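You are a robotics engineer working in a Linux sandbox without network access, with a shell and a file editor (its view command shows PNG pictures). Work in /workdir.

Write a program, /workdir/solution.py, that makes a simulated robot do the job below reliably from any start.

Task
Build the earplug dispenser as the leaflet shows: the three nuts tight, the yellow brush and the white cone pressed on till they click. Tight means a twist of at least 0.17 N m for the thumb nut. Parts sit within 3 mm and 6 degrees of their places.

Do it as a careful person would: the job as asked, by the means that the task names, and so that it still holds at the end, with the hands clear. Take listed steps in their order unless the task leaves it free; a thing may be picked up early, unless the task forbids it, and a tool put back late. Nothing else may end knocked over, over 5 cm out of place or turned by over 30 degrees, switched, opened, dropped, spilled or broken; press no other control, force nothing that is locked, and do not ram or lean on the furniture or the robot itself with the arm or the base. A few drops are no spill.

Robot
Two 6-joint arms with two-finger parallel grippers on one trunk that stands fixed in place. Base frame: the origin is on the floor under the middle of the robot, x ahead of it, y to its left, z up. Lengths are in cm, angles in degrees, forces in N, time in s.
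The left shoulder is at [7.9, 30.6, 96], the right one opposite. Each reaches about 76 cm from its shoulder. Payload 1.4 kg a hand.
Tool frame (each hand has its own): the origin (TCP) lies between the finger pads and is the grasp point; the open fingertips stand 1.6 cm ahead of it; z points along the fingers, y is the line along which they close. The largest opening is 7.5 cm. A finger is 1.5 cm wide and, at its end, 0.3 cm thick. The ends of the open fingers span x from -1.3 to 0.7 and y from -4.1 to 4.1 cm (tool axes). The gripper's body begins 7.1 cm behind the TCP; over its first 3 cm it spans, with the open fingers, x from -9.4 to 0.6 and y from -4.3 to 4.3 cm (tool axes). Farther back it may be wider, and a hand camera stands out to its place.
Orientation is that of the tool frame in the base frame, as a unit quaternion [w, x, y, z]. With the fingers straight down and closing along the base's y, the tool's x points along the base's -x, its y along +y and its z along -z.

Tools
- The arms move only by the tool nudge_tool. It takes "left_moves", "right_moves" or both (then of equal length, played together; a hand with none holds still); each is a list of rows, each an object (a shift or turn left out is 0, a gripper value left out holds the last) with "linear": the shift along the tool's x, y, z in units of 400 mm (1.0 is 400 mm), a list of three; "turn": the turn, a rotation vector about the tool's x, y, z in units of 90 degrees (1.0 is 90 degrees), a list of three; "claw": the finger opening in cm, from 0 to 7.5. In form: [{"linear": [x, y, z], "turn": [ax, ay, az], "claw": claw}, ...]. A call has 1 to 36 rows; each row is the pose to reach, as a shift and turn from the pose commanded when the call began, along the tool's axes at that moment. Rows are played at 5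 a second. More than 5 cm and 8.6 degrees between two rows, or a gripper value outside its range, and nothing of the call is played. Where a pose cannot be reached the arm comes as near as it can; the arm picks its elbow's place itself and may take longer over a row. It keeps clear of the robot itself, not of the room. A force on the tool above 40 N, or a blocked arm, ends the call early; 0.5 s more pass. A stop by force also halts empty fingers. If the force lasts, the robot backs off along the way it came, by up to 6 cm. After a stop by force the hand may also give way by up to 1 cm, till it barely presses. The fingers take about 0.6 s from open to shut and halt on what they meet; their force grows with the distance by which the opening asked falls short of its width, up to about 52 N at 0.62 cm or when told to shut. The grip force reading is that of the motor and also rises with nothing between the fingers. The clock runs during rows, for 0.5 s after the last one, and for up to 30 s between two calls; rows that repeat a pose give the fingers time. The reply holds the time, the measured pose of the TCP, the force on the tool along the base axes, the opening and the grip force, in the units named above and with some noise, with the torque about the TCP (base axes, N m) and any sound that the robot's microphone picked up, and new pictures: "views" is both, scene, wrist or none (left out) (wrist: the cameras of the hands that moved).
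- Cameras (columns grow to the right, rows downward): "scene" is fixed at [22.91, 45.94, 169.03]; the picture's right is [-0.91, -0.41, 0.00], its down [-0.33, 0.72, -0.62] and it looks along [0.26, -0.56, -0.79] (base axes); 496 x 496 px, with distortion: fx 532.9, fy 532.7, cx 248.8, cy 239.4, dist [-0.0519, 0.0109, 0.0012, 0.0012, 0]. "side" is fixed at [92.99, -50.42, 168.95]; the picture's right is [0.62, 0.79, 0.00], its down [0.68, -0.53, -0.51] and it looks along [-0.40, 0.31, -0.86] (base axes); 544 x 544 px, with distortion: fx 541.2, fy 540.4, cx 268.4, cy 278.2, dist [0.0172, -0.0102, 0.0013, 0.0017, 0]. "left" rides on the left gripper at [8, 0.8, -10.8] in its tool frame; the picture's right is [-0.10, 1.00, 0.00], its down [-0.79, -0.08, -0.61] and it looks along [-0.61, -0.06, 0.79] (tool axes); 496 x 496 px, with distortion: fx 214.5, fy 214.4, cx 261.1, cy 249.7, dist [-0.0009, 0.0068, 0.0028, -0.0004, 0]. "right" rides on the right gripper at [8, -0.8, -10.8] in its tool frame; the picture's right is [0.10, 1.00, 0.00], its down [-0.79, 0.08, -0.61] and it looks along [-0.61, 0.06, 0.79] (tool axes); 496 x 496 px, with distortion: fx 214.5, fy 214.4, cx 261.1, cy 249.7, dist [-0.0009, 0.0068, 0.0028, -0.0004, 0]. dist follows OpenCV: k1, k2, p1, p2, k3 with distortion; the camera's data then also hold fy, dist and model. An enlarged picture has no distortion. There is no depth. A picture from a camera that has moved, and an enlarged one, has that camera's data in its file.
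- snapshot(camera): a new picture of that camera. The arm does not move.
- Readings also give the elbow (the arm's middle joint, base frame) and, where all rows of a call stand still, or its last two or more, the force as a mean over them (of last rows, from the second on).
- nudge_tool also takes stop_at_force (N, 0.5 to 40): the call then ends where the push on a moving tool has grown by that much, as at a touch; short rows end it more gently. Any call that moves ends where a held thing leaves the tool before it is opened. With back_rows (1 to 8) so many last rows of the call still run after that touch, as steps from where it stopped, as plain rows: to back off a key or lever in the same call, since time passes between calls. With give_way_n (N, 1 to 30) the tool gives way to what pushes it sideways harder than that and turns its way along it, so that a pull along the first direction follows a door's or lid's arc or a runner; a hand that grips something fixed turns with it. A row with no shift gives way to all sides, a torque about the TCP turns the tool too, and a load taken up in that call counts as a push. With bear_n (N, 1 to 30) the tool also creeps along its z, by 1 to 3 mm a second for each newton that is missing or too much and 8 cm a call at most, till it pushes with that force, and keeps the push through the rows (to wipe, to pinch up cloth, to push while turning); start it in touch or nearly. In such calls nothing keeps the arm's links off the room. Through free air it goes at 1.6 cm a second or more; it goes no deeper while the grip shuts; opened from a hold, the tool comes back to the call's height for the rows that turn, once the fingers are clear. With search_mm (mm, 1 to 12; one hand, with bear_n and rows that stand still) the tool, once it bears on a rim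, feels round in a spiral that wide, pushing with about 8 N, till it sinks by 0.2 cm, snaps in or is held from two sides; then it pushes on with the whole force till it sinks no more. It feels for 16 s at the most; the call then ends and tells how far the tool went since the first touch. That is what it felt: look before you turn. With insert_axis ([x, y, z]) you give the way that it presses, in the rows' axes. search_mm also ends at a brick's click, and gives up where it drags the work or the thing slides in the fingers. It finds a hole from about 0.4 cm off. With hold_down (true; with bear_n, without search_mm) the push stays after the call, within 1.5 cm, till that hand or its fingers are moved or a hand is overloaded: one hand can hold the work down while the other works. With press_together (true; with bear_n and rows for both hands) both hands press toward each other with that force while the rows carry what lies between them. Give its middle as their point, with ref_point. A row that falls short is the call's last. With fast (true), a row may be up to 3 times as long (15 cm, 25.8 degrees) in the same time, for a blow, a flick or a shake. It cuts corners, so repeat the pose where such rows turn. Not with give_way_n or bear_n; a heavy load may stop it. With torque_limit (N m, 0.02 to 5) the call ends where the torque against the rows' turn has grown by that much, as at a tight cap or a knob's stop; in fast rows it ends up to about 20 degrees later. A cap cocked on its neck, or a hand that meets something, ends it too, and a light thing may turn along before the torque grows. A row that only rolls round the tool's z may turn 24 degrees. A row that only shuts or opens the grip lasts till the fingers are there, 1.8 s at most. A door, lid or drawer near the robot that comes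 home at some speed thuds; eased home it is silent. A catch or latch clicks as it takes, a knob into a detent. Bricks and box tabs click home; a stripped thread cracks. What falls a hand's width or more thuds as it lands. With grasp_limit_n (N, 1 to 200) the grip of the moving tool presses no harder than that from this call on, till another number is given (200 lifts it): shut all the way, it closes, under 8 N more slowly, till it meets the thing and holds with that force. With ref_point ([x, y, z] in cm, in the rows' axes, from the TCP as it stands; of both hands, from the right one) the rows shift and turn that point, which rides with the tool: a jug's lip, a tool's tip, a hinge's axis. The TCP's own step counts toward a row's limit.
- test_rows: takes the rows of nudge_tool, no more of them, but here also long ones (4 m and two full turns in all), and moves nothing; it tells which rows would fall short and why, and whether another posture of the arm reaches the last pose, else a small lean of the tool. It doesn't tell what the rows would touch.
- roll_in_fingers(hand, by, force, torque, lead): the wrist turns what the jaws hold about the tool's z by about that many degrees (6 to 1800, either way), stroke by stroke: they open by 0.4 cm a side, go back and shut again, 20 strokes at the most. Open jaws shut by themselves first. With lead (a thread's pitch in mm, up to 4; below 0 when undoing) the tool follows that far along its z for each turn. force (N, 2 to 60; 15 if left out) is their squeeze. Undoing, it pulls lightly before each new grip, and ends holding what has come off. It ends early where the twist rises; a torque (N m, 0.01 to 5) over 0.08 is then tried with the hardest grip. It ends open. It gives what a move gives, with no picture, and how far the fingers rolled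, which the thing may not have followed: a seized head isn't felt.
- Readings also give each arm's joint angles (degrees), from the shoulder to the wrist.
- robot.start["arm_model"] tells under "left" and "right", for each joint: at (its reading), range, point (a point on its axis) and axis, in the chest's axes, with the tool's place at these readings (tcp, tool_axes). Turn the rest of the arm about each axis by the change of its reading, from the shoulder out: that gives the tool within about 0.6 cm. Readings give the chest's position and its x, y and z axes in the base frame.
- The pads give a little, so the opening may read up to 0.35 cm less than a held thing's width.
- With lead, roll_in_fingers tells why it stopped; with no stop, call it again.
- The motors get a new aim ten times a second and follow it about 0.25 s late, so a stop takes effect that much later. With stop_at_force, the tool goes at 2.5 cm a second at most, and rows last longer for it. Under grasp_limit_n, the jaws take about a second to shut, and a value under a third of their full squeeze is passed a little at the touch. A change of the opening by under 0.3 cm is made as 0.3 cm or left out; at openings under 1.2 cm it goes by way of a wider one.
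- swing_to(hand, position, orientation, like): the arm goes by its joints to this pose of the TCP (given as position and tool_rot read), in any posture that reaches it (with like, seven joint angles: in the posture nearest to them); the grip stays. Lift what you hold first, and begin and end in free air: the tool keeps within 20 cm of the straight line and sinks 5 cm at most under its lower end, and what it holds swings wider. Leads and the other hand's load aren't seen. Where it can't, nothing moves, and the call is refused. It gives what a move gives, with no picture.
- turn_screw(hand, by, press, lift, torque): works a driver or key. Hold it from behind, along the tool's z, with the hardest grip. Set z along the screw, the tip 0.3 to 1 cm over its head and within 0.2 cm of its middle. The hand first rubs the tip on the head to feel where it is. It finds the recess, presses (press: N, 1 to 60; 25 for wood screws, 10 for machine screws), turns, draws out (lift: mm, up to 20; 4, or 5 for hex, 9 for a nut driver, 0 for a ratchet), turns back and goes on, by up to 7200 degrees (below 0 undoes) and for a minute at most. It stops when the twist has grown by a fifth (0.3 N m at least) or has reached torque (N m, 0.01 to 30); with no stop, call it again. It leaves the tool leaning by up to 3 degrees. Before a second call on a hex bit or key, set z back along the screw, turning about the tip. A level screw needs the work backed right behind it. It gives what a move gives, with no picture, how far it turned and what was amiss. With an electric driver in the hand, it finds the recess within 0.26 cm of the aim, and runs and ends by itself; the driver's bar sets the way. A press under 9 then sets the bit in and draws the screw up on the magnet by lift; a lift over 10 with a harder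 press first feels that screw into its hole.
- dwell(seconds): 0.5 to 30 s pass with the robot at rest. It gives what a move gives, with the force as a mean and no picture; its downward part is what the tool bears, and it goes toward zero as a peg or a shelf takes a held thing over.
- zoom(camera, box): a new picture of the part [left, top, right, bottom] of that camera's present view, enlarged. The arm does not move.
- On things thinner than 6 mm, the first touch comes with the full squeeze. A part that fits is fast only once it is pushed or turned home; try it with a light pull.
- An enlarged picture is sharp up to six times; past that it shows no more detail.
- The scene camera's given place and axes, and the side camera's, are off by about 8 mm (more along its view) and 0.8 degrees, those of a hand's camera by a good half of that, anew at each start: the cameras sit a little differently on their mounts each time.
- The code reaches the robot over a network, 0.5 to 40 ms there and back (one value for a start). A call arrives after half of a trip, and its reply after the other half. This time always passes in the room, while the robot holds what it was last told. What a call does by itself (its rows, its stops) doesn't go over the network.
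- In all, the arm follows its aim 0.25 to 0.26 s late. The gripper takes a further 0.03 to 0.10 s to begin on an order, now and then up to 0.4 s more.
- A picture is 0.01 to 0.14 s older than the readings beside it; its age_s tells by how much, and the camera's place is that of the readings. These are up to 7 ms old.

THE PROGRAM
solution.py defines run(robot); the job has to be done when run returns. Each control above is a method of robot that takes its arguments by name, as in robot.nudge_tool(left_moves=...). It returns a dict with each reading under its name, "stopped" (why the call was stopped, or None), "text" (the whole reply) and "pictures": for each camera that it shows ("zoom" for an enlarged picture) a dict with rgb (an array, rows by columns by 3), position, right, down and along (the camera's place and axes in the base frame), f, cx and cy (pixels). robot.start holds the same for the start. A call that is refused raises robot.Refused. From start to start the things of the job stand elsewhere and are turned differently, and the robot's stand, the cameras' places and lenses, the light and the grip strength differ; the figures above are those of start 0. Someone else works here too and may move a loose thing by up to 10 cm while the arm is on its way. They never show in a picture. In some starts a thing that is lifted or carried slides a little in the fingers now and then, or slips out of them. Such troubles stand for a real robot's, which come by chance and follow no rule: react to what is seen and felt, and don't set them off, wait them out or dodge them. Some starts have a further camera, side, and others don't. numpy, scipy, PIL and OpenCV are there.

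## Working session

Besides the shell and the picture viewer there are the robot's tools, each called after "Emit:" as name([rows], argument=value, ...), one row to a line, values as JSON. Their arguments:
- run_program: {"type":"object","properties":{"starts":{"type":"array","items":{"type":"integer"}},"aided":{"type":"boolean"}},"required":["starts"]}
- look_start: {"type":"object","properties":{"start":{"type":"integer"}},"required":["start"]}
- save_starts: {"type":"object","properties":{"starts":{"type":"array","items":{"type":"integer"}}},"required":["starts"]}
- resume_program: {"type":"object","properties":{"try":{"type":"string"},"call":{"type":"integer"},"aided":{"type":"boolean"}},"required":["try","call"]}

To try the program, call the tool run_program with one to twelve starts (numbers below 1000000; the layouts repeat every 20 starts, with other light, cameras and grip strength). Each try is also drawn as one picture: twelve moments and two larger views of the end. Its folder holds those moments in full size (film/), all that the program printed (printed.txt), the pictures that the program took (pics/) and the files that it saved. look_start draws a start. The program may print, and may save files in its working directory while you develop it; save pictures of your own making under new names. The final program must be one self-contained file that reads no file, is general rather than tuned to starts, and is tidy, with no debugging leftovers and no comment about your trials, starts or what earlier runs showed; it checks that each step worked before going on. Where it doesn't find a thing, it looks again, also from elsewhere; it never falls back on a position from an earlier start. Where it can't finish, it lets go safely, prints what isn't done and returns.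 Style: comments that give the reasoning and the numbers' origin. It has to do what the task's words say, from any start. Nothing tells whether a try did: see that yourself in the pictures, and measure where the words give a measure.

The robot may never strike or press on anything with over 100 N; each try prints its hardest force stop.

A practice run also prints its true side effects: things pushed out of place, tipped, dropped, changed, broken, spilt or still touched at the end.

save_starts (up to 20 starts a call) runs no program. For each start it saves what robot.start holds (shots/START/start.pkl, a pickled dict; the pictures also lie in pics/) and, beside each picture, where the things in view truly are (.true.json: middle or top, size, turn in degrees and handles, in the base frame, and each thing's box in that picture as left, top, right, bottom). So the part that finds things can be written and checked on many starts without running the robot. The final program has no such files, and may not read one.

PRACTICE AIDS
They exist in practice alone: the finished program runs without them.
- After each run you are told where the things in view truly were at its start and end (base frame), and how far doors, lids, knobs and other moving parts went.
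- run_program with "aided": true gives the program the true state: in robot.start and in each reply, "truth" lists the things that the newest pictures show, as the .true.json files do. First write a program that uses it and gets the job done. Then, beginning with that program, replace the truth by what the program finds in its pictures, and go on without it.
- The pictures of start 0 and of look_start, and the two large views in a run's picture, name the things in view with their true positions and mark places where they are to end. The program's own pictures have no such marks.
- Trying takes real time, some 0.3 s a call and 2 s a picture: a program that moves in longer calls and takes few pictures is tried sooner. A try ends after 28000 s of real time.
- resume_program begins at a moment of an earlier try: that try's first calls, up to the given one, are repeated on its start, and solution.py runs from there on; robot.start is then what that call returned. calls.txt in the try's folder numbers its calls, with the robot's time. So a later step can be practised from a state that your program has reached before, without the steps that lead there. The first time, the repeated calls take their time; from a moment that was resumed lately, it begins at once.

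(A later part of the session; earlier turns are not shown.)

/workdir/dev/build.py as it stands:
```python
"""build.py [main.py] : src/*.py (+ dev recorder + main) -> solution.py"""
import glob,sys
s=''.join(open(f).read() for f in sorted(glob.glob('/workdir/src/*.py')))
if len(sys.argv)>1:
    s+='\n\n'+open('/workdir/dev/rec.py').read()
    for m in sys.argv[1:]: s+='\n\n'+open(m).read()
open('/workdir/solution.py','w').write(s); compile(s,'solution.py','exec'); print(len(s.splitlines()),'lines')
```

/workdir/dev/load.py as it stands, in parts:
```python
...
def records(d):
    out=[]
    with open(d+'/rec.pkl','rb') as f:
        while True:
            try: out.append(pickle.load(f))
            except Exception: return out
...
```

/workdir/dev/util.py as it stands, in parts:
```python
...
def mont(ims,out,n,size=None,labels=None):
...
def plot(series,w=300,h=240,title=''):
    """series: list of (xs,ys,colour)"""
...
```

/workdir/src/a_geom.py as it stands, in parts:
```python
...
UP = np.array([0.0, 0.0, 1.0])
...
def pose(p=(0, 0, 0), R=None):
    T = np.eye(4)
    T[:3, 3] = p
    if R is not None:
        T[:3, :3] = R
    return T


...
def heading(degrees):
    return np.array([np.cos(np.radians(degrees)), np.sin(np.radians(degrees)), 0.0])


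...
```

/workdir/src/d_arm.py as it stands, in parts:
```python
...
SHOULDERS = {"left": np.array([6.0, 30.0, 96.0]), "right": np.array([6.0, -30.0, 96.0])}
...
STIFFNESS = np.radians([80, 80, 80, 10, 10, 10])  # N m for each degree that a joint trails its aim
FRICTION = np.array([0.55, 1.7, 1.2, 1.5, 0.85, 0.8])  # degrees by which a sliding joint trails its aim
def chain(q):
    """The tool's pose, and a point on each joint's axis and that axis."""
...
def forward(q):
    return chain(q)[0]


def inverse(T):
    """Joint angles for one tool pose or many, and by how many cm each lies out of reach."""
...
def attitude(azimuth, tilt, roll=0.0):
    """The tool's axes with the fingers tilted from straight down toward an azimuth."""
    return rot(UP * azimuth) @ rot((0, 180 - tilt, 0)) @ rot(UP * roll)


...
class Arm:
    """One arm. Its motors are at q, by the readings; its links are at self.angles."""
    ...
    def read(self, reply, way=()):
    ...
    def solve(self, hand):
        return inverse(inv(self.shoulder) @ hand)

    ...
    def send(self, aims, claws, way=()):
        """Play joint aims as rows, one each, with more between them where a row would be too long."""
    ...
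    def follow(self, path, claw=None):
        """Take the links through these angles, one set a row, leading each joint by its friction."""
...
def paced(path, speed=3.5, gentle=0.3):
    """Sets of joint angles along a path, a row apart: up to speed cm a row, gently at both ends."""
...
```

```bash
cd /workdir/dev && cat > small3.py <<'E'
from load import *
ims=[]
for s in (0,1,2):
    D=pickle.load(open(f'/workdir/runs/013_start{s}/small.pkl','rb')); R=[r for n,k,r in records(f'/workdir/runs/013_start{s}') if n=='nudge_tool']; E=[];sp=[]
    for x,r in zip(D,R):
        side,n,mode,q,d,c,q1,sg=x; aim=c-sg*FRICTION; T,P,A=chain(q1)
        tau=np.cross(A,T[:3,3]-P)@r[side+'_ft_force']/100+A@r[side+'_wrist_torque']
        E.append(-tau/STIFFNESS-(aim-q1)); sp.append(inverse(T)[1]+51)
    E=np.array(E); print(np.array(sp[::15]))
    for j in range(6): ims.append(plot([(np.arange(len(E))/15,E[:,j],'b')],310,200,f'J{j+1}'))
    print(E.reshape(12,15,6).std(1)[:,2])
mont(ims,'/tmp/a.png',6)
E
python small3.py
```

```text
[49.14 45.78 47.65 44.97 49.73 48.49 48.99 44.09 50.7  48.84 46.75 50.16]
[0.44 0.34 0.54 0.33 0.57 0.57 0.62 0.43 0.82 0.62 0.34 0.79]
[48.72 49.57 44.46 47.95 50.32 45.89 46.41 47.05 46.23 45.91 50.74 46.61]
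[0.64 0.62 0.35 0.65 1.08 0.57 0.51 0.36 0.61 0.59 1.09 0.6 ]
[46.59 44.43 49.97 49.33 44.27 47.16 47.45 43.35 43.77 46.76 50.37 48.38]
[0.29 0.27 0.58 0.64 0.26 0.31 0.3  0.33 0.27 0.34 0.66 0.37]
```

View /tmp/a.png

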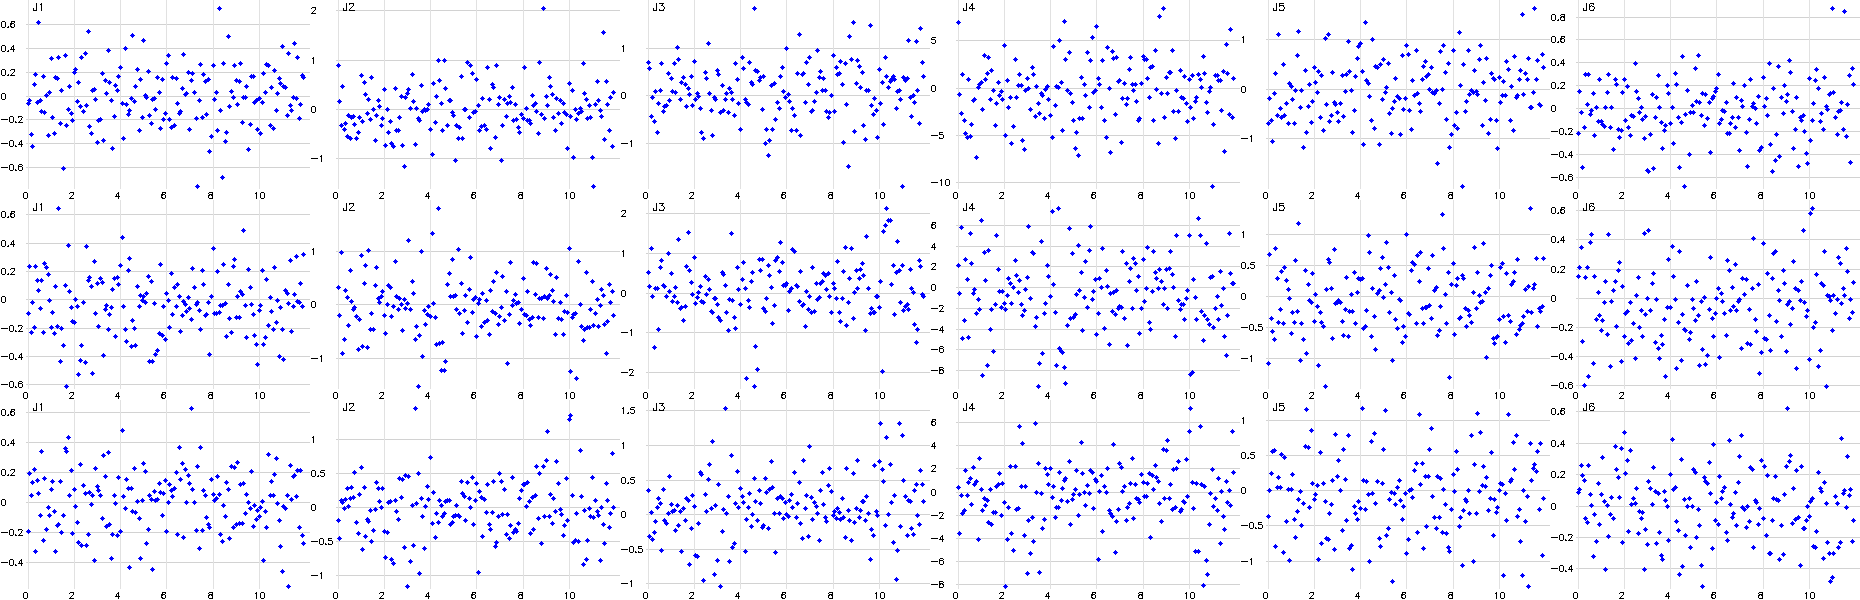

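```bash
cd /workdir/dev && cat > small4.py <<'E'
from load import *
rows=[]
for s in (0,1,2,4):
    D=pickle.load(open(f'/workdir/runs/013_start{s}/small.pkl','rb')); R=[r for n,k,r in records(f'/workdir/runs/013_start{s}') if n=='nudge_tool']
    for i,(x,r) in enumerate(zip(D,R)):
        side,n,mode,q,d,c,q1,sg=x; aim=c-sg*FRICTION; T,P,A=chain(q1)
        tau=np.cross(A,T[:3,3]-P)@r[side+'_ft_force']/100+A@r[side+'_wrist_torque']
        rows.append((s,inverse(T)[1]+51,mode,sg,d,c-q1,q1-q,-tau/STIFFNESS,aim-q1,q1,r['clock']-R[i-1]['clock']))
        if s==2 and n in(7,) or s==1 and n==4: print(mode[:4],'d',d,'got',q1-q,'F',(-tau/STIFFNESS).round(1),'%.1f'%rows[-1][-1])
F=np.array([r[7] for r in rows]); E=np.array([r[8] for r in rows]); S=np.array([r[3] for r in rows])
for j in range(6):
    X=np.c_[E,S]; b=np.linalg.lstsq(X,F[:,j],rcond=None)[0]; print(j,b,(F[:,j]-X@b).std())
E
python small4.py
```

```text
big d [  1.78  10.24 -17.08   2.95  -6.02  15.61] got [  2.12   9.43 -17.51   3.32  -6.11  15.6 ] F [ 0.1 -0.3 -0.3 -1.2  0.3  0. ] 3.1
slow d [-0.42  0.22 -0.34 -0.88  1.07 -0.46] got [-0.28  0.63 -1.09 -0.49  0.53 -0.19] F [0.3 0.9 1.1 7.  0.8 0.1] 1.7
back d [-0.    0.   -0.    0.11  0.25 -0.  ] got [ 0.05 -0.06  0.77  0.87 -0.21  0.1 ] F [-0.1  0.1  0.  -0.4 -0.1  0.1] 2.2
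back d [-0.   -0.06  0.    0.12 -0.07 -0.  ] got [-0.06 -0.05  0.51  0.6  -0.4   0.  ] F [-0.2 -0.2 -0.4 -2.9 -0.1 -0. ] 2.1
back d [ 0.36  0.    0.41  0.    0.   -0.31] got [ 0.19 -0.14 -0.7   0.09 -0.1  -0.7 ] F [-0.1 -0.6 -1.  -7.6 -0.1 -0.1] 2.2
dire d [ 1.77  1.75 -0.19  0.16 -0.96  0.34] got [ 1.72  2.6  -1.45  1.16 -0.49  0.  ] F [0.3 1.  1.1 6.7 0.5 0.2] 1.3
slow d [-0.   -0.    0.   -0.28  0.22  0.  ] got [-0.02 -0.19  0.4  -1.02  0.09 -0.  ] F [ 0.3 -0.5 -0.7 -5.2  0.8  0.3] 1.9
slow d [ 0.    0.92 -0.    0.38 -0.26  0.  ] got [-0.07  0.67  1.36  0.47 -0.1  -0.  ] F [-0.3 -1.  -1.1 -6.3 -0.8 -0.4] 1.7
slow d [ 0.31 -0.    1.89  0.   -0.    0.28] got [0.19 0.33 3.54 0.22 0.   0.2 ] F [-0.  -1.  -1.1 -6.5  0.1 -0. ] 1.7
back d [-0.31 -0.26  0.09  0.5   0.24 -0.06] got [-0.41 -0.8  -1.14  0.77 -0.01 -0.3 ] F [-0.1 -0.7 -1.1 -8.  -0.1  0. ] 2.4
back d [0.   0.   0.   0.59 0.08 0.  ] got [-0.01 -0.11 -0.01  0.43 -0.11 -0.  ] F [-0.3 -0.9 -1.3 -9.1 -0.7 -0.2] 2.1
back d [-0.    0.15 -0.   -0.52 -0.15 -0.  ] got [ 0.    0.97 -1.27  0.47 -0.48  0.01] F [ 0.1 -0.4 -0.7 -4.7  0.4  0.1] 2.2
dire d [-0.18  0.   -0.41 -0.    0.    1.63] got [-0.22  0.14 -0.29  0.23 -0.1   1.2 ] F [-0.   0.5  0.7  5.5  0.2  0.1] 1.4
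back d [ 0.09 -0.57  0.08 -0.54  0.05 -0.09] got [-0.12 -0.15  1.1  -0.2  -0.23 -0.51] F [ 0.2 -0.3 -0.5 -3.3  0.7  0.2] 2.5
slow d [ 0.    0.   -0.    0.33 -0.8   0.  ] got [-0.16  0.34  0.26  0.27 -0.59  0.  ] F [ 0.2  0.5  0.6  3.4  0.4 -0. ] 1.8
big d [  6.27  -3.04  14.48 -44.56  17.72 -22.12] got [  6.48  -3.48  14.6  -44.69  17.81 -22.1 ] F [0.2 0.2 0.5 2.6 0.6 0.2] 4.0
dire d [1.21 0.52 0.26 1.28 0.9  0.65] got [1.41 0.63 0.14 1.74 0.49 0.5 ] F [0.4 0.3 0.4 1.6 1.3 0.6] 1.5
slow d [ 0.    0.    0.   -0.92  0.42 -0.  ] got [ 0.08  0.03  0.01 -0.81  0.1  -0.1 ] F [ 0.  -0.1 -0.1 -0.1  0.2  0.1] 1.7
back d [ 0.   -0.55 -0.   -0.35  0.13 -0.  ] got [-0.03 -0.53 -0.01 -0.37 -0.3   0.  ] F [ 0.   0.3  0.2  0.5  0.  -0. ] 2.2
dire d [-0.66 -0.    0.88  0.   -0.   -0.2 ] got [-0.68 -0.01  1.53  0.03 -0.   -0.  ] F [-0.2 -0.4 -0.5 -2.5 -0.5 -0.3] 1.3
back d [ 0.21 -0.09  0.28 -0.1   0.11  0.39] got [ 0.28 -0.09  0.57  0.12 -0.11  0.3 ] F [ 0.2 -0.1 -0.3 -1.5  0.4  0.1] 2.3
slow d [-0.   -0.    0.    0.24 -1.03  0.  ] got [-0.05 -0.01  0.01  0.41 -0.79  0.  ] F [-0.3 -0.4 -0.4 -1.1 -0.6 -0.1] 1.8
back d [ 0.   -0.2  -0.   -0.46  0.12  0.  ] got [ 0.06 -0.7   0.07 -1.   -0.41 -0.  ] F [0.3 0.2 0.3 1.3 0.7 0.2] 2.1
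dire d [-0.17  0.   -0.46 -0.    0.    0.21] got [-0.12 -0.07 -0.48 -0.02 -0.    0.2 ] F [-0.2  0.5  0.6  2.9 -0.6  0.2] 1.3
slow d [-0.78  0.17  0.96  0.35  0.23  1.88] got [-0.75  0.07  1.57  0.42  0.13  1.71] F [ 0.1 -0.3 -0.5 -2.3  0.1 -0.1] 1.8
back d [-0.    0.   -0.   -0.54 -0.2  -0.  ] got [ 0.06 -0.01  0.01 -0.6  -0.53 -0.01] F [-0.  -0.3 -0.1  0.7  0.1  0. ] 2.1
dire d [-0.    2.    0.    0.37  0.93 -0.  ] got [0.01 1.77 0.04 0.21 0.62 0.  ] F [-0.1 -0.1 -0.1 -0.3 -0.3  0. ] 1.3
back d [ 0.09  0.    0.38 -0.    0.   -0.18] got [ 0.27 -0.01  0.98 -0.01 -0.02 -0.2 ] F [-0.3 -0.2 -0.2 -0.6 -0.8 -0.1] 2.2
slow d [-0.15 -0.44  0.2   0.46  1.38 -0.17] got [-0.07 -0.12  1.08  0.27  1.01  0.  ] F [-0.2 -0.2 -0.2 -0.7 -0.5 -0.2] 1.7
slow d [-0.   -0.   -0.    1.09  0.63 -0.  ] got [0.08 0.05 0.   0.94 0.1  0.1 ] F [0.1 0.2 0.3 1.7 0.3 0.2] 1.7
0 [ 0.09 -0.02 -0.03 -0.04 -0.   -0.03  0.02  0.02 -0.02 -0.01 -0.    0.01] 0.1998596813846388
1 [-0.3  -0.08  0.19  0.07 -0.1   0.14  0.02 -0.01 -0.12 -0.03  0.01 -0.  ] 0.33072418451348967
2 [-0.47 -0.34  0.21  0.17 -0.08  0.15  0.04 -0.05 -0.19 -0.05  0.02  0.01] 0.45398073296578917
3 [-3.06 -2.79  1.05  1.28 -0.61  0.64  0.27 -0.32 -1.18 -0.29  0.16  0.17] 2.756481559857458
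4 [ 0.46  0.02 -0.03 -0.14  0.14 -0.01  0.05  0.03 -0.05 -0.05  0.03  0.02] 0.513983299306991
5 [-0.01 -0.03  0.01  0.    0.04  0.25 -0.    0.01 -0.03 -0.   -0.01  0.02] 0.22985128114174347
```

```bash
cd /workdir && cat > dev/m_small2.py <<'E'
def main(robot):
    A=Arm(robot,'right',np.eye(4))
    for r,t in((58,40),(50,40)):
        th,over=A.solve(pose(SHOULDERS[A.side]+r*heading(-25)-UP*5,attitude(-25,t))); print('span',over+51,th)
        A.follow(paced([A.angles,th]),2); q=A.q
        def show(tag,r): print(tag,A.q-q,np.array(r['right_ft_force']),np.array(r['right_position'])-SHOULDERS['right']-forward(q)[:3,3])
        for k in range(5): show('zero',A.send([q],[None]))
        for k in range(4): r=robot.dwell(seconds=.7); A.read(r); show('dwel',r)
        for k in range(6):
            c=q+FRICTION; b=q-FRICTION-1; show('same',A.send([b,b,c-.7,c-.3,c,c,c,q],[None]*8))
        for k in range(12): show('ramp',A.send([q+FRICTION+.1*k],[None]))
        for k in range(4): r=robot.dwell(seconds=2); A.read(r); show('dwel',r)
E
python dev/build.py dev/m_small2.py
```

```text
1055 lines
```

Emit:
run_program(starts=[1], aided=true)

```text
start 1: the program ran to its end; ended at 95 s after 65 calls; force stops 0; side effects: none; picture: runs/014_start1/film.png
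truly, at the start (base frame, cm): catch cup middle [46.5, 3.0, 76.4], turned -90.0 degrees; long sleeve middle [39.2, 23.7, 74.8], turned 87.0 degrees; long sleeve middle [41.8, 12.6, 77.3], turned 132.0 degrees; long sleeve middle [46.8, 25.0, 77.3], turned 133.0 degrees; axle plate middle [62.6, 7.0, 77.1], turned -90.0 degrees; glide ring middle [54.0, 20.5, 76.2], turned -90.0 degrees; dosing wheel middle [65.0, 20.0, 77.5], turned -90.0 degrees; short sleeve middle [50.5, -25.5, 76.6], turned -90.0 degrees; short sleeve middle [53.5, -35.2, 76.6], turned -178.0 degrees; short sleeve middle [50.5, -35.5, 76.6], turned -90.0 degrees; collar plate middle [62.6, -30.5, 76.0], turned -90.0 degrees; hopper tube middle [70.4, -46.0, 79.1], turned 105.0 degrees; hopper lid middle [54.4, -48.0, 76.6], turned 28.0 degrees; sign card middle [45.0, -6.5, 77.2], turned -90.0 degrees; thumb nut middle [74.7, -26.3, 74.8], turned 179.0 degrees; thumb nut middle [47.8, -21.3, 75.9], turned 115.0 degrees
truly, at the end (base frame, cm): catch cup middle [46.5, 3.0, 76.4], turned -90.0 degrees; long sleeve middle [39.2, 23.7, 74.8], turned 87.0 degrees; long sleeve middle [41.8, 12.6, 77.3], turned 132.0 degrees; long sleeve middle [46.8, 25.0, 77.3], turned 133.0 degrees; axle plate middle [62.6, 7.0, 77.1], turned -90.0 degrees; glide ring middle [54.0, 20.5, 76.2], turned -90.0 degrees; dosing wheel middle [65.0, 20.0, 77.5], turned -90.0 degrees; short sleeve middle [50.5, -25.5, 76.6], turned -90.0 degrees; short sleeve middle [53.5, -35.2, 76.6], turned -178.0 degrees; short sleeve middle [50.5, -35.5, 76.6], turned -90.0 degrees; collar plate middle [62.6, -30.5, 76.0], turned -90.0 degrees; hopper tube middle [70.4, -46.0, 79.1], turned 105.0 degrees; hopper lid middle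 [54.4, -48.0, 76.6], turned 28.0 degrees; sign card middle [45.0, -6.5, 77.2], turned -90.0 degrees; thumb nut middle [74.7, -26.3, 74.8], turned 179.0 degrees; thumb nut middle [47.8, -21.3, 75.9], turned 115.0 degrees
 real 87 {'swing_to': (1, 1), 'nudge_tool': (48, 60), 'dwell': (16, 25)}
```

```bash
cd /workdir && cat runs/014_start1/log.txt | sed 's/  */ /g'
```

```text
span 46.82917472959959 [-25. 45.42 -26.45 31.02 0. -0. ]
zero [-0. -0.02 0.06 -0.02 -0. -0. ] [0.8 0.7 0.2] [-0.01 0. -0.01]
zero [-0.01 -0.01 0.06 -0.03 -0. -0. ] [-0.8 0.2 -0.6] [-0.01 -0.01 -0.02]
zero [-0.01 -0.02 0.07 -0.02 -0.01 -0. ] [0.8 0.1 0. ] [-0.02 -0.01 -0.02]
zero [-0.01 -0.02 0.07 -0.02 -0.01 -0. ] [-0.1 0.2 0.2] [-0.02 -0.01 -0.02]
zero [-0.01 -0.02 0.07 -0.02 -0.01 -0. ] [-0.2 -0.2 -0.1] [-0.02 -0.01 -0.02]
dwel [-0.01 -0.02 0.07 -0.02 -0.01 -0. ] [ 0.5 -1. 0.5] [-0.02 -0.01 -0.02]
dwel [-0.01 -0.02 0.07 -0.02 -0.01 -0. ] [-0.7 -0.5 -0.5] [-0.02 -0.01 -0.02]
dwel [-0.02 -0.02 0.06 -0.02 -0.01 -0. ] [0.4 0. 0.6] [-0.02 -0.02 -0.02]
dwel [-0.02 -0.01 0.07 -0.03 -0.01 -0. ] [-0.3 0.5 -0.3] [-0.02 -0.02 -0.03]
same [ 0.04 0.22 0.4 0.61 -0.31 -0.1 ] [ 0.1 0. -0.4] [-0.39 0.12 -0.61]
same [ 0.04 0.21 0.61 0.01 -0.21 -0.1 ] [ 1.8 -1.2 0.4] [-0.26 0.08 -0.61]
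same [-0.13 -0.05 2.08 -0.73 -0.11 -0.3 ] [-3.8 1.8 -1.5] [-0.59 0.07 -1.16]
same [-0.08 0.04 0.46 0.17 -0.23 -0.11] [-3.3 1.8 -1.5] [-0.29 -0.05 -0.38]
same [-0.14 -0.05 0.48 0.37 -0.22 -0.2 ] [-1.4 -0.1 0.2] [-0.38 -0.07 -0.35]
same [-0.01 0.47 -0.14 0.78 -0.29 -0.2 ] [-2.7 1.5 -1.7] [-0.28 0.01 -0.53]
ramp [ 0.21 0.59 -0.11 0.77 -0.12 -0.01] [-0.3 -0.6 1.6] [-0.17 0.27 -0.68]
ramp [ 0.25 0.62 0.78 0.78 -0.01 0.1 ] [-0.1 -0.2 0.8] [-0.48 0.5 -1.28]
ramp [0.24 0.64 0.8 0.79 0.19 0.1 ] [-0.5 -0.1 1.5] [-0.47 0.55 -1.32]
ramp [0.27 0.63 1.29 0.79 0.2 0.1 ] [ 1.4 -0.8 1.1] [-0.64 0.68 -1.62]
ramp [0.46 0.64 1.34 0.82 0.19 0.1 ] [-1.3 -0.6 0.6] [-0.6 0.86 -1.68]
ramp [0.46 0.64 1.39 0.87 0.49 0.2 ] [-2.4 0.9 0.4] [-0.58 0.96 -1.72]
ramp [0.63 0.71 1.32 0.89 0.48 0.4 ] [ 0.3 -0.6 1.3] [-0.5 1.12 -1.75]
ramp [0.79 0.95 1.4 1.01 0.5 0.4 ] [-2.3 0.9 0.5] [-0.53 1.32 -2.04]
ramp [0.99 0.97 1.5 0.98 0.6 1. ] [-1.1 0.4 1.4] [-0.44 1.58 -2.13]
ramp [1.02 1.1 1.41 1.18 0.58 1. ] [-0.1 -0.9 1. ] [-0.47 1.62 -2.23]
ramp [1.08 1.12 1.46 1.19 0.7 1. ] [ 0.8 -0.5 1.5] [-0.47 1.72 -2.27]
ramp [1.15 1.44 1.57 1.5 0.98 1.19] [-2.7 1.2 0.9] [-0.59 1.95 -2.71]
dwel [1.17 1.54 1.56 1.66 0.99 1.2 ] [-2.8 1.5 0.1] [-0.63 2. -2.84]
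dwel [1.2 1.56 1.58 1.66 1. 1.2 ] [-1.6 -0.3 -0.5] [-0.62 2.04 -2.87]
dwel [1.23 1.6 1.58 1.68 1.09 1.2 ] [-2.2 -0.5 -0.3] [-0.62 2.09 -2.91]
dwel [1.25 1.65 1.57 1.69 1.1 1.2 ] [-2. -0.1 0.3] [-0.62 2.12 -2.95]
span 39.423103089839 [-25. 26.56 4.21 19.23 0. 0. ]
zero [-0.03 0.03 0.01 0. 0.09 -0. ] [0. 0.4 0.4] [-0. 0. -0.04]
zero [-0.01 0. 0.05 -0.03 0.09 -0. ] [-0.4 -0.5 -0.3] [ 0.01 0.02 -0.03]
zero [-0.01 0. 0.05 -0.03 0.09 -0. ] [0. 0.8 0.2] [ 0.01 0.02 -0.03]
zero [-0.01 0. 0.05 -0.03 0.09 -0. ] [ 0.4 -0.4 -0.2] [ 0.01 0.02 -0.03]
zero [-0.01 0. 0.05 -0.03 0.09 -0. ] [-0.2 -0.4 0.6] [ 0.01 0.02 -0.03]
dwel [-0.01 0. 0.05 -0.03 0.09 -0. ] [0.1 0.3 0.2] [ 0.01 0.02 -0.03]
dwel [-0.01 0. 0.05 -0.03 0.09 -0. ] [-0.6 0.2 -0.1] [ 0.01 0.02 -0.03]
dwel [-0.01 0. 0.05 -0.03 0.09 -0. ] [-0.1 0.4 -0.3] [ 0.01 0.02 -0.03]
dwel [-0.01 0. 0.05 -0.03 0.09 -0. ] [ 0.3 -0.4 -0.7] [ 0.01 0.02 -0.03]
same [-0.06 -0.02 0.59 -0.1 -0.22 0.09] [-1. 1.4 -0.4] [-0.27 0. -0.33]
same [-0.09 0.22 -0.03 0.28 -0.11 -0. ] [-0.5 0.5 0.3] [-0.13 -0.06 -0.23]
same [-0. 0.78 -0.49 0.51 -0.21 0.1 ] [0.5 0.7 0.1] [-0.03 -0.05 -0.45]
same [-0.12 0.43 -0.5 0.61 -0.22 -0.2 ] [-0.8 0.4 -0.8] [-0.09 -0.16 -0.17]
same [-0.03 0.3 -0.04 0.36 -0.12 -0.21] [-0.6 0.3 0.6] [-0.14 -0.03 -0.31]
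same [-0.1 0.27 -0.11 0.7 -0.22 -0.1 ] [-1.8 0.5 -0.8] [-0.27 -0.05 -0.3 ]
ramp [ 0.15 0.71 0.02 0.83 -0.22 -0.01] [-2.3 -0.3 0.5] [-0.32 0.22 -0.77]
ramp [ 0.19 0.76 0.02 0.94 -0.1 -0. ] [0. 0.2 2.1] [-0.33 0.31 -0.83]
ramp [0.31 0.91 0.06 0.88 0.1 0.2 ] [-1.2 0.3 1.2] [-0.25 0.47 -0.98]
ramp [0.37 0.96 0.09 1.1 0.17 0.19] [-0.9 0.2 1.9] [-0.32 0.57 -1.08]
ramp [0.48 1.04 0.11 1.22 0.17 0.29] [-0.8 -0.5 1.4] [-0.35 0.7 -1.19]
ramp [0.58 1.1 0.41 1.22 0.18 0.3 ] [-0.7 -0.3 1. ] [-0.45 0.85 -1.42]
ramp [0.59 1.1 0.88 1.2 0.58 0.3 ] [ 0.8 -0.1 2.2] [-0.61 1.06 -1.7 ]
ramp [0.61 1.1 0.91 1.22 0.59 0.8 ] [-0.5 -0.8 1.7] [-0.61 1.13 -1.72]
ramp [0.89 1.13 0.94 1.33 0.6 1. ] [-0.5 -0.8 0.5] [-0.56 1.39 -1.79]
ramp [0.89 1.13 1.01 1.3 0.7 1. ] [-0.1 -0.4 1.8] [-0.56 1.42 -1.83]
ramp [0.91 1.5 1.07 1.49 1.08 0.99] [-1.3 -1.1 1.3] [-0.65 1.59 -2.19]
ramp [1.03 1.54 1.11 1.5 1.19 1.1 ] [-1. -0.2 1.3] [-0.62 1.74 -2.27]
dwel [1.05 1.57 1.18 1.5 1.27 1.09] [-1.3 -0.4 1.6] [-0.64 1.79 -2.32]
dwel [1.07 1.59 1.2 1.5 1.28 1.09] [-1.4 -0.3 1.3] [-0.65 1.81 -2.36]
dwel [1.09 1.61 1.24 1.52 1.29 1.1 ] [-1. 0.2 0.6] [-0.67 1.85 -2.41]
dwel [1.11 1.68 1.28 1.51 1.28 1.1 ] [-0.3 -0.1 1.3] [-0.69 1.87 -2.47]
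```

```bash
cd /workdir && cat > dev/m_small2.py <<'E'
def main(robot):
    A=Arm(robot,'right',np.eye(4))
    th,over=A.solve(pose(SHOULDERS[A.side]+58*heading(-25)-UP*5,attitude(-25,40)))
    A.follow(paced([A.angles,th]),2); A.send([A.q],[None]); q=A.q
    def go(*rows): r=A.send(rows,[None]*len(rows)); return heading(-25)@r['right_ft_force']
    u=np.array([0,1,0,.7,0,0.]); e=np.array([0,0,.4,0,0,0])
    print('cal',np.array([[go(q+s*e),go(q+s*e),go(q+s*e)] for s in(1,-1,0)]).ravel(),A.q-q)
    for d in(.02,.1,.3,1): q=A.q; print('out-back',d,np.array([go(q+d*u,q) for k in range(10)]),A.q-q)
    q=A.q; print('hold',np.array([go(q+u,q,q,q) for k in range(10)]),A.q-q)
    q=A.q; print('two',np.array([[go(q+u),go(q),go(q)] for k in range(8)]).T,A.q-q)
E
python dev/build.py dev/m_small2.py
```

```text
1053 lines
```

Emit:
run_program(starts=[1], aided=true)

```text
start 1: the program ran to its end; ended at 82 s after 86 calls; force stops 0; side effects: none; picture: runs/015_start1/film.png
truly, at the start (base frame, cm): catch cup middle [46.5, 3.0, 76.4], turned -90.0 degrees; long sleeve middle [39.2, 23.7, 74.8], turned 87.0 degrees; long sleeve middle [41.8, 12.6, 77.3], turned 132.0 degrees; long sleeve middle [46.8, 25.0, 77.3], turned 133.0 degrees; axle plate middle [62.6, 7.0, 77.1], turned -90.0 degrees; glide ring middle [54.0, 20.5, 76.2], turned -90.0 degrees; dosing wheel middle [65.0, 20.0, 77.5], turned -90.0 degrees; short sleeve middle [50.5, -25.5, 76.6], turned -90.0 degrees; short sleeve middle [53.5, -35.2, 76.6], turned -178.0 degrees; short sleeve middle [50.5, -35.5, 76.6], turned -90.0 degrees; collar plate middle [62.6, -30.5, 76.0], turned -90.0 degrees; hopper tube middle [70.4, -46.0, 79.1], turned 105.0 degrees; hopper lid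 middle [54.4, -48.0, 76.6], turned 28.0 degrees; sign card middle [45.0, -6.5, 77.2], turned -90.0 degrees; thumb nut middle [74.7, -26.3, 74.8], turned 179.0 degrees; thumb nut middle [47.8, -21.3, 75.9], turned 115.0 degrees
truly, at the end (base frame, cm): catch cup middle [46.5, 3.0, 76.4], turned -90.0 degrees; long sleeve middle [39.2, 23.7, 74.8], turned 87.0 degrees; long sleeve middle [41.8, 12.6, 77.3], turned 132.0 degrees; long sleeve middle [46.8, 25.0, 77.3], turned 133.0 degrees; axle plate middle [62.6, 7.0, 77.1], turned -90.0 degrees; glide ring middle [54.0, 20.5, 76.2], turned -90.0 degrees; dosing wheel middle [65.0, 20.0, 77.5], turned -90.0 degrees; short sleeve middle [50.5, -25.5, 76.6], turned -90.0 degrees; short sleeve middle [53.5, -35.2, 76.6], turned -178.0 degrees; short sleeve middle [50.5, -35.5, 76.6], turned -90.0 degrees; collar plate middle [62.6, -30.5, 76.0], turned -90.0 degrees; hopper tube middle [70.4, -46.0, 79.1], turned 105.0 degrees; hopper lid middle [54.4, -48.0, 76.6], turned 28.0 degrees; sign card middle [45.0, -6.5, 77.2], turned -90.0 degrees; thumb nut middle [74.7, -26.3, 74.8], turned 179.0 degrees; thumb nut middle [47.8, -21.3, 75.9], turned 115.0 degrees
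 real 71 {'swing_to': (1, 1), 'nudge_tool': (85, 70)}
```

```bash
cd /workdir && cat runs/015_start1/log.txt | sed 's/  */ /g'
```

```text
cal [ 2.49 2.31 3.18 -1.59 -0.57 -1.08 -2.06 -1.15 -1.63] [-0.01 0. 0.01 0. -0. -0. ]
out-back 0.02 [-1.3 0.26 -0.49 -0.39 0.86 -0.13 -0.04 1.94 1.99 1.75] [ 0.08 -0. -0.01 -0.01 0. 0.1 ]
out-back 0.1 [-0.4 -0.77 -2.23 -2.17 0.91 0.88 -1.03 -0.26 1.36 1.26] [-0.01 0. 0.01 0. -0. -0. ]
out-back 0.3 [ 0.5 0.32 -1.8 -0.8 0.74 -1.6 0.89 -0.81 -2.55 -1.09] [-0.05 0.01 0.03 0. 0.01 -0.1 ]
out-back 1 [-0.71 -0.4 -1.45 -1.15 0.31 -1.44 -0.48 -2.14 0.45 2.16] [ 0.05 -0.01 -0.08 0.03 -0.01 -0. ]
hold [ 1.86 0.51 0.13 0.25 0.88 -1.44 -1.69 -2.81 0.45 0.59] [-0.1 0.05 -0.03 0.09 -0.01 -0. ]
two [[-0.34 -1.03 -2.01 -0.13 -2.36 -0.24 0.54 0.21]
 [-0.04 -1.84 -1.83 -1.46 -4.63 -0.08 0.53 0.59]
 [-1. -1.79 -0.97 -1.95 -2.28 0.35 0.15 -1.2 ]] [ 0.05 0.03 0.03 -0. 0.02 0. ]
```

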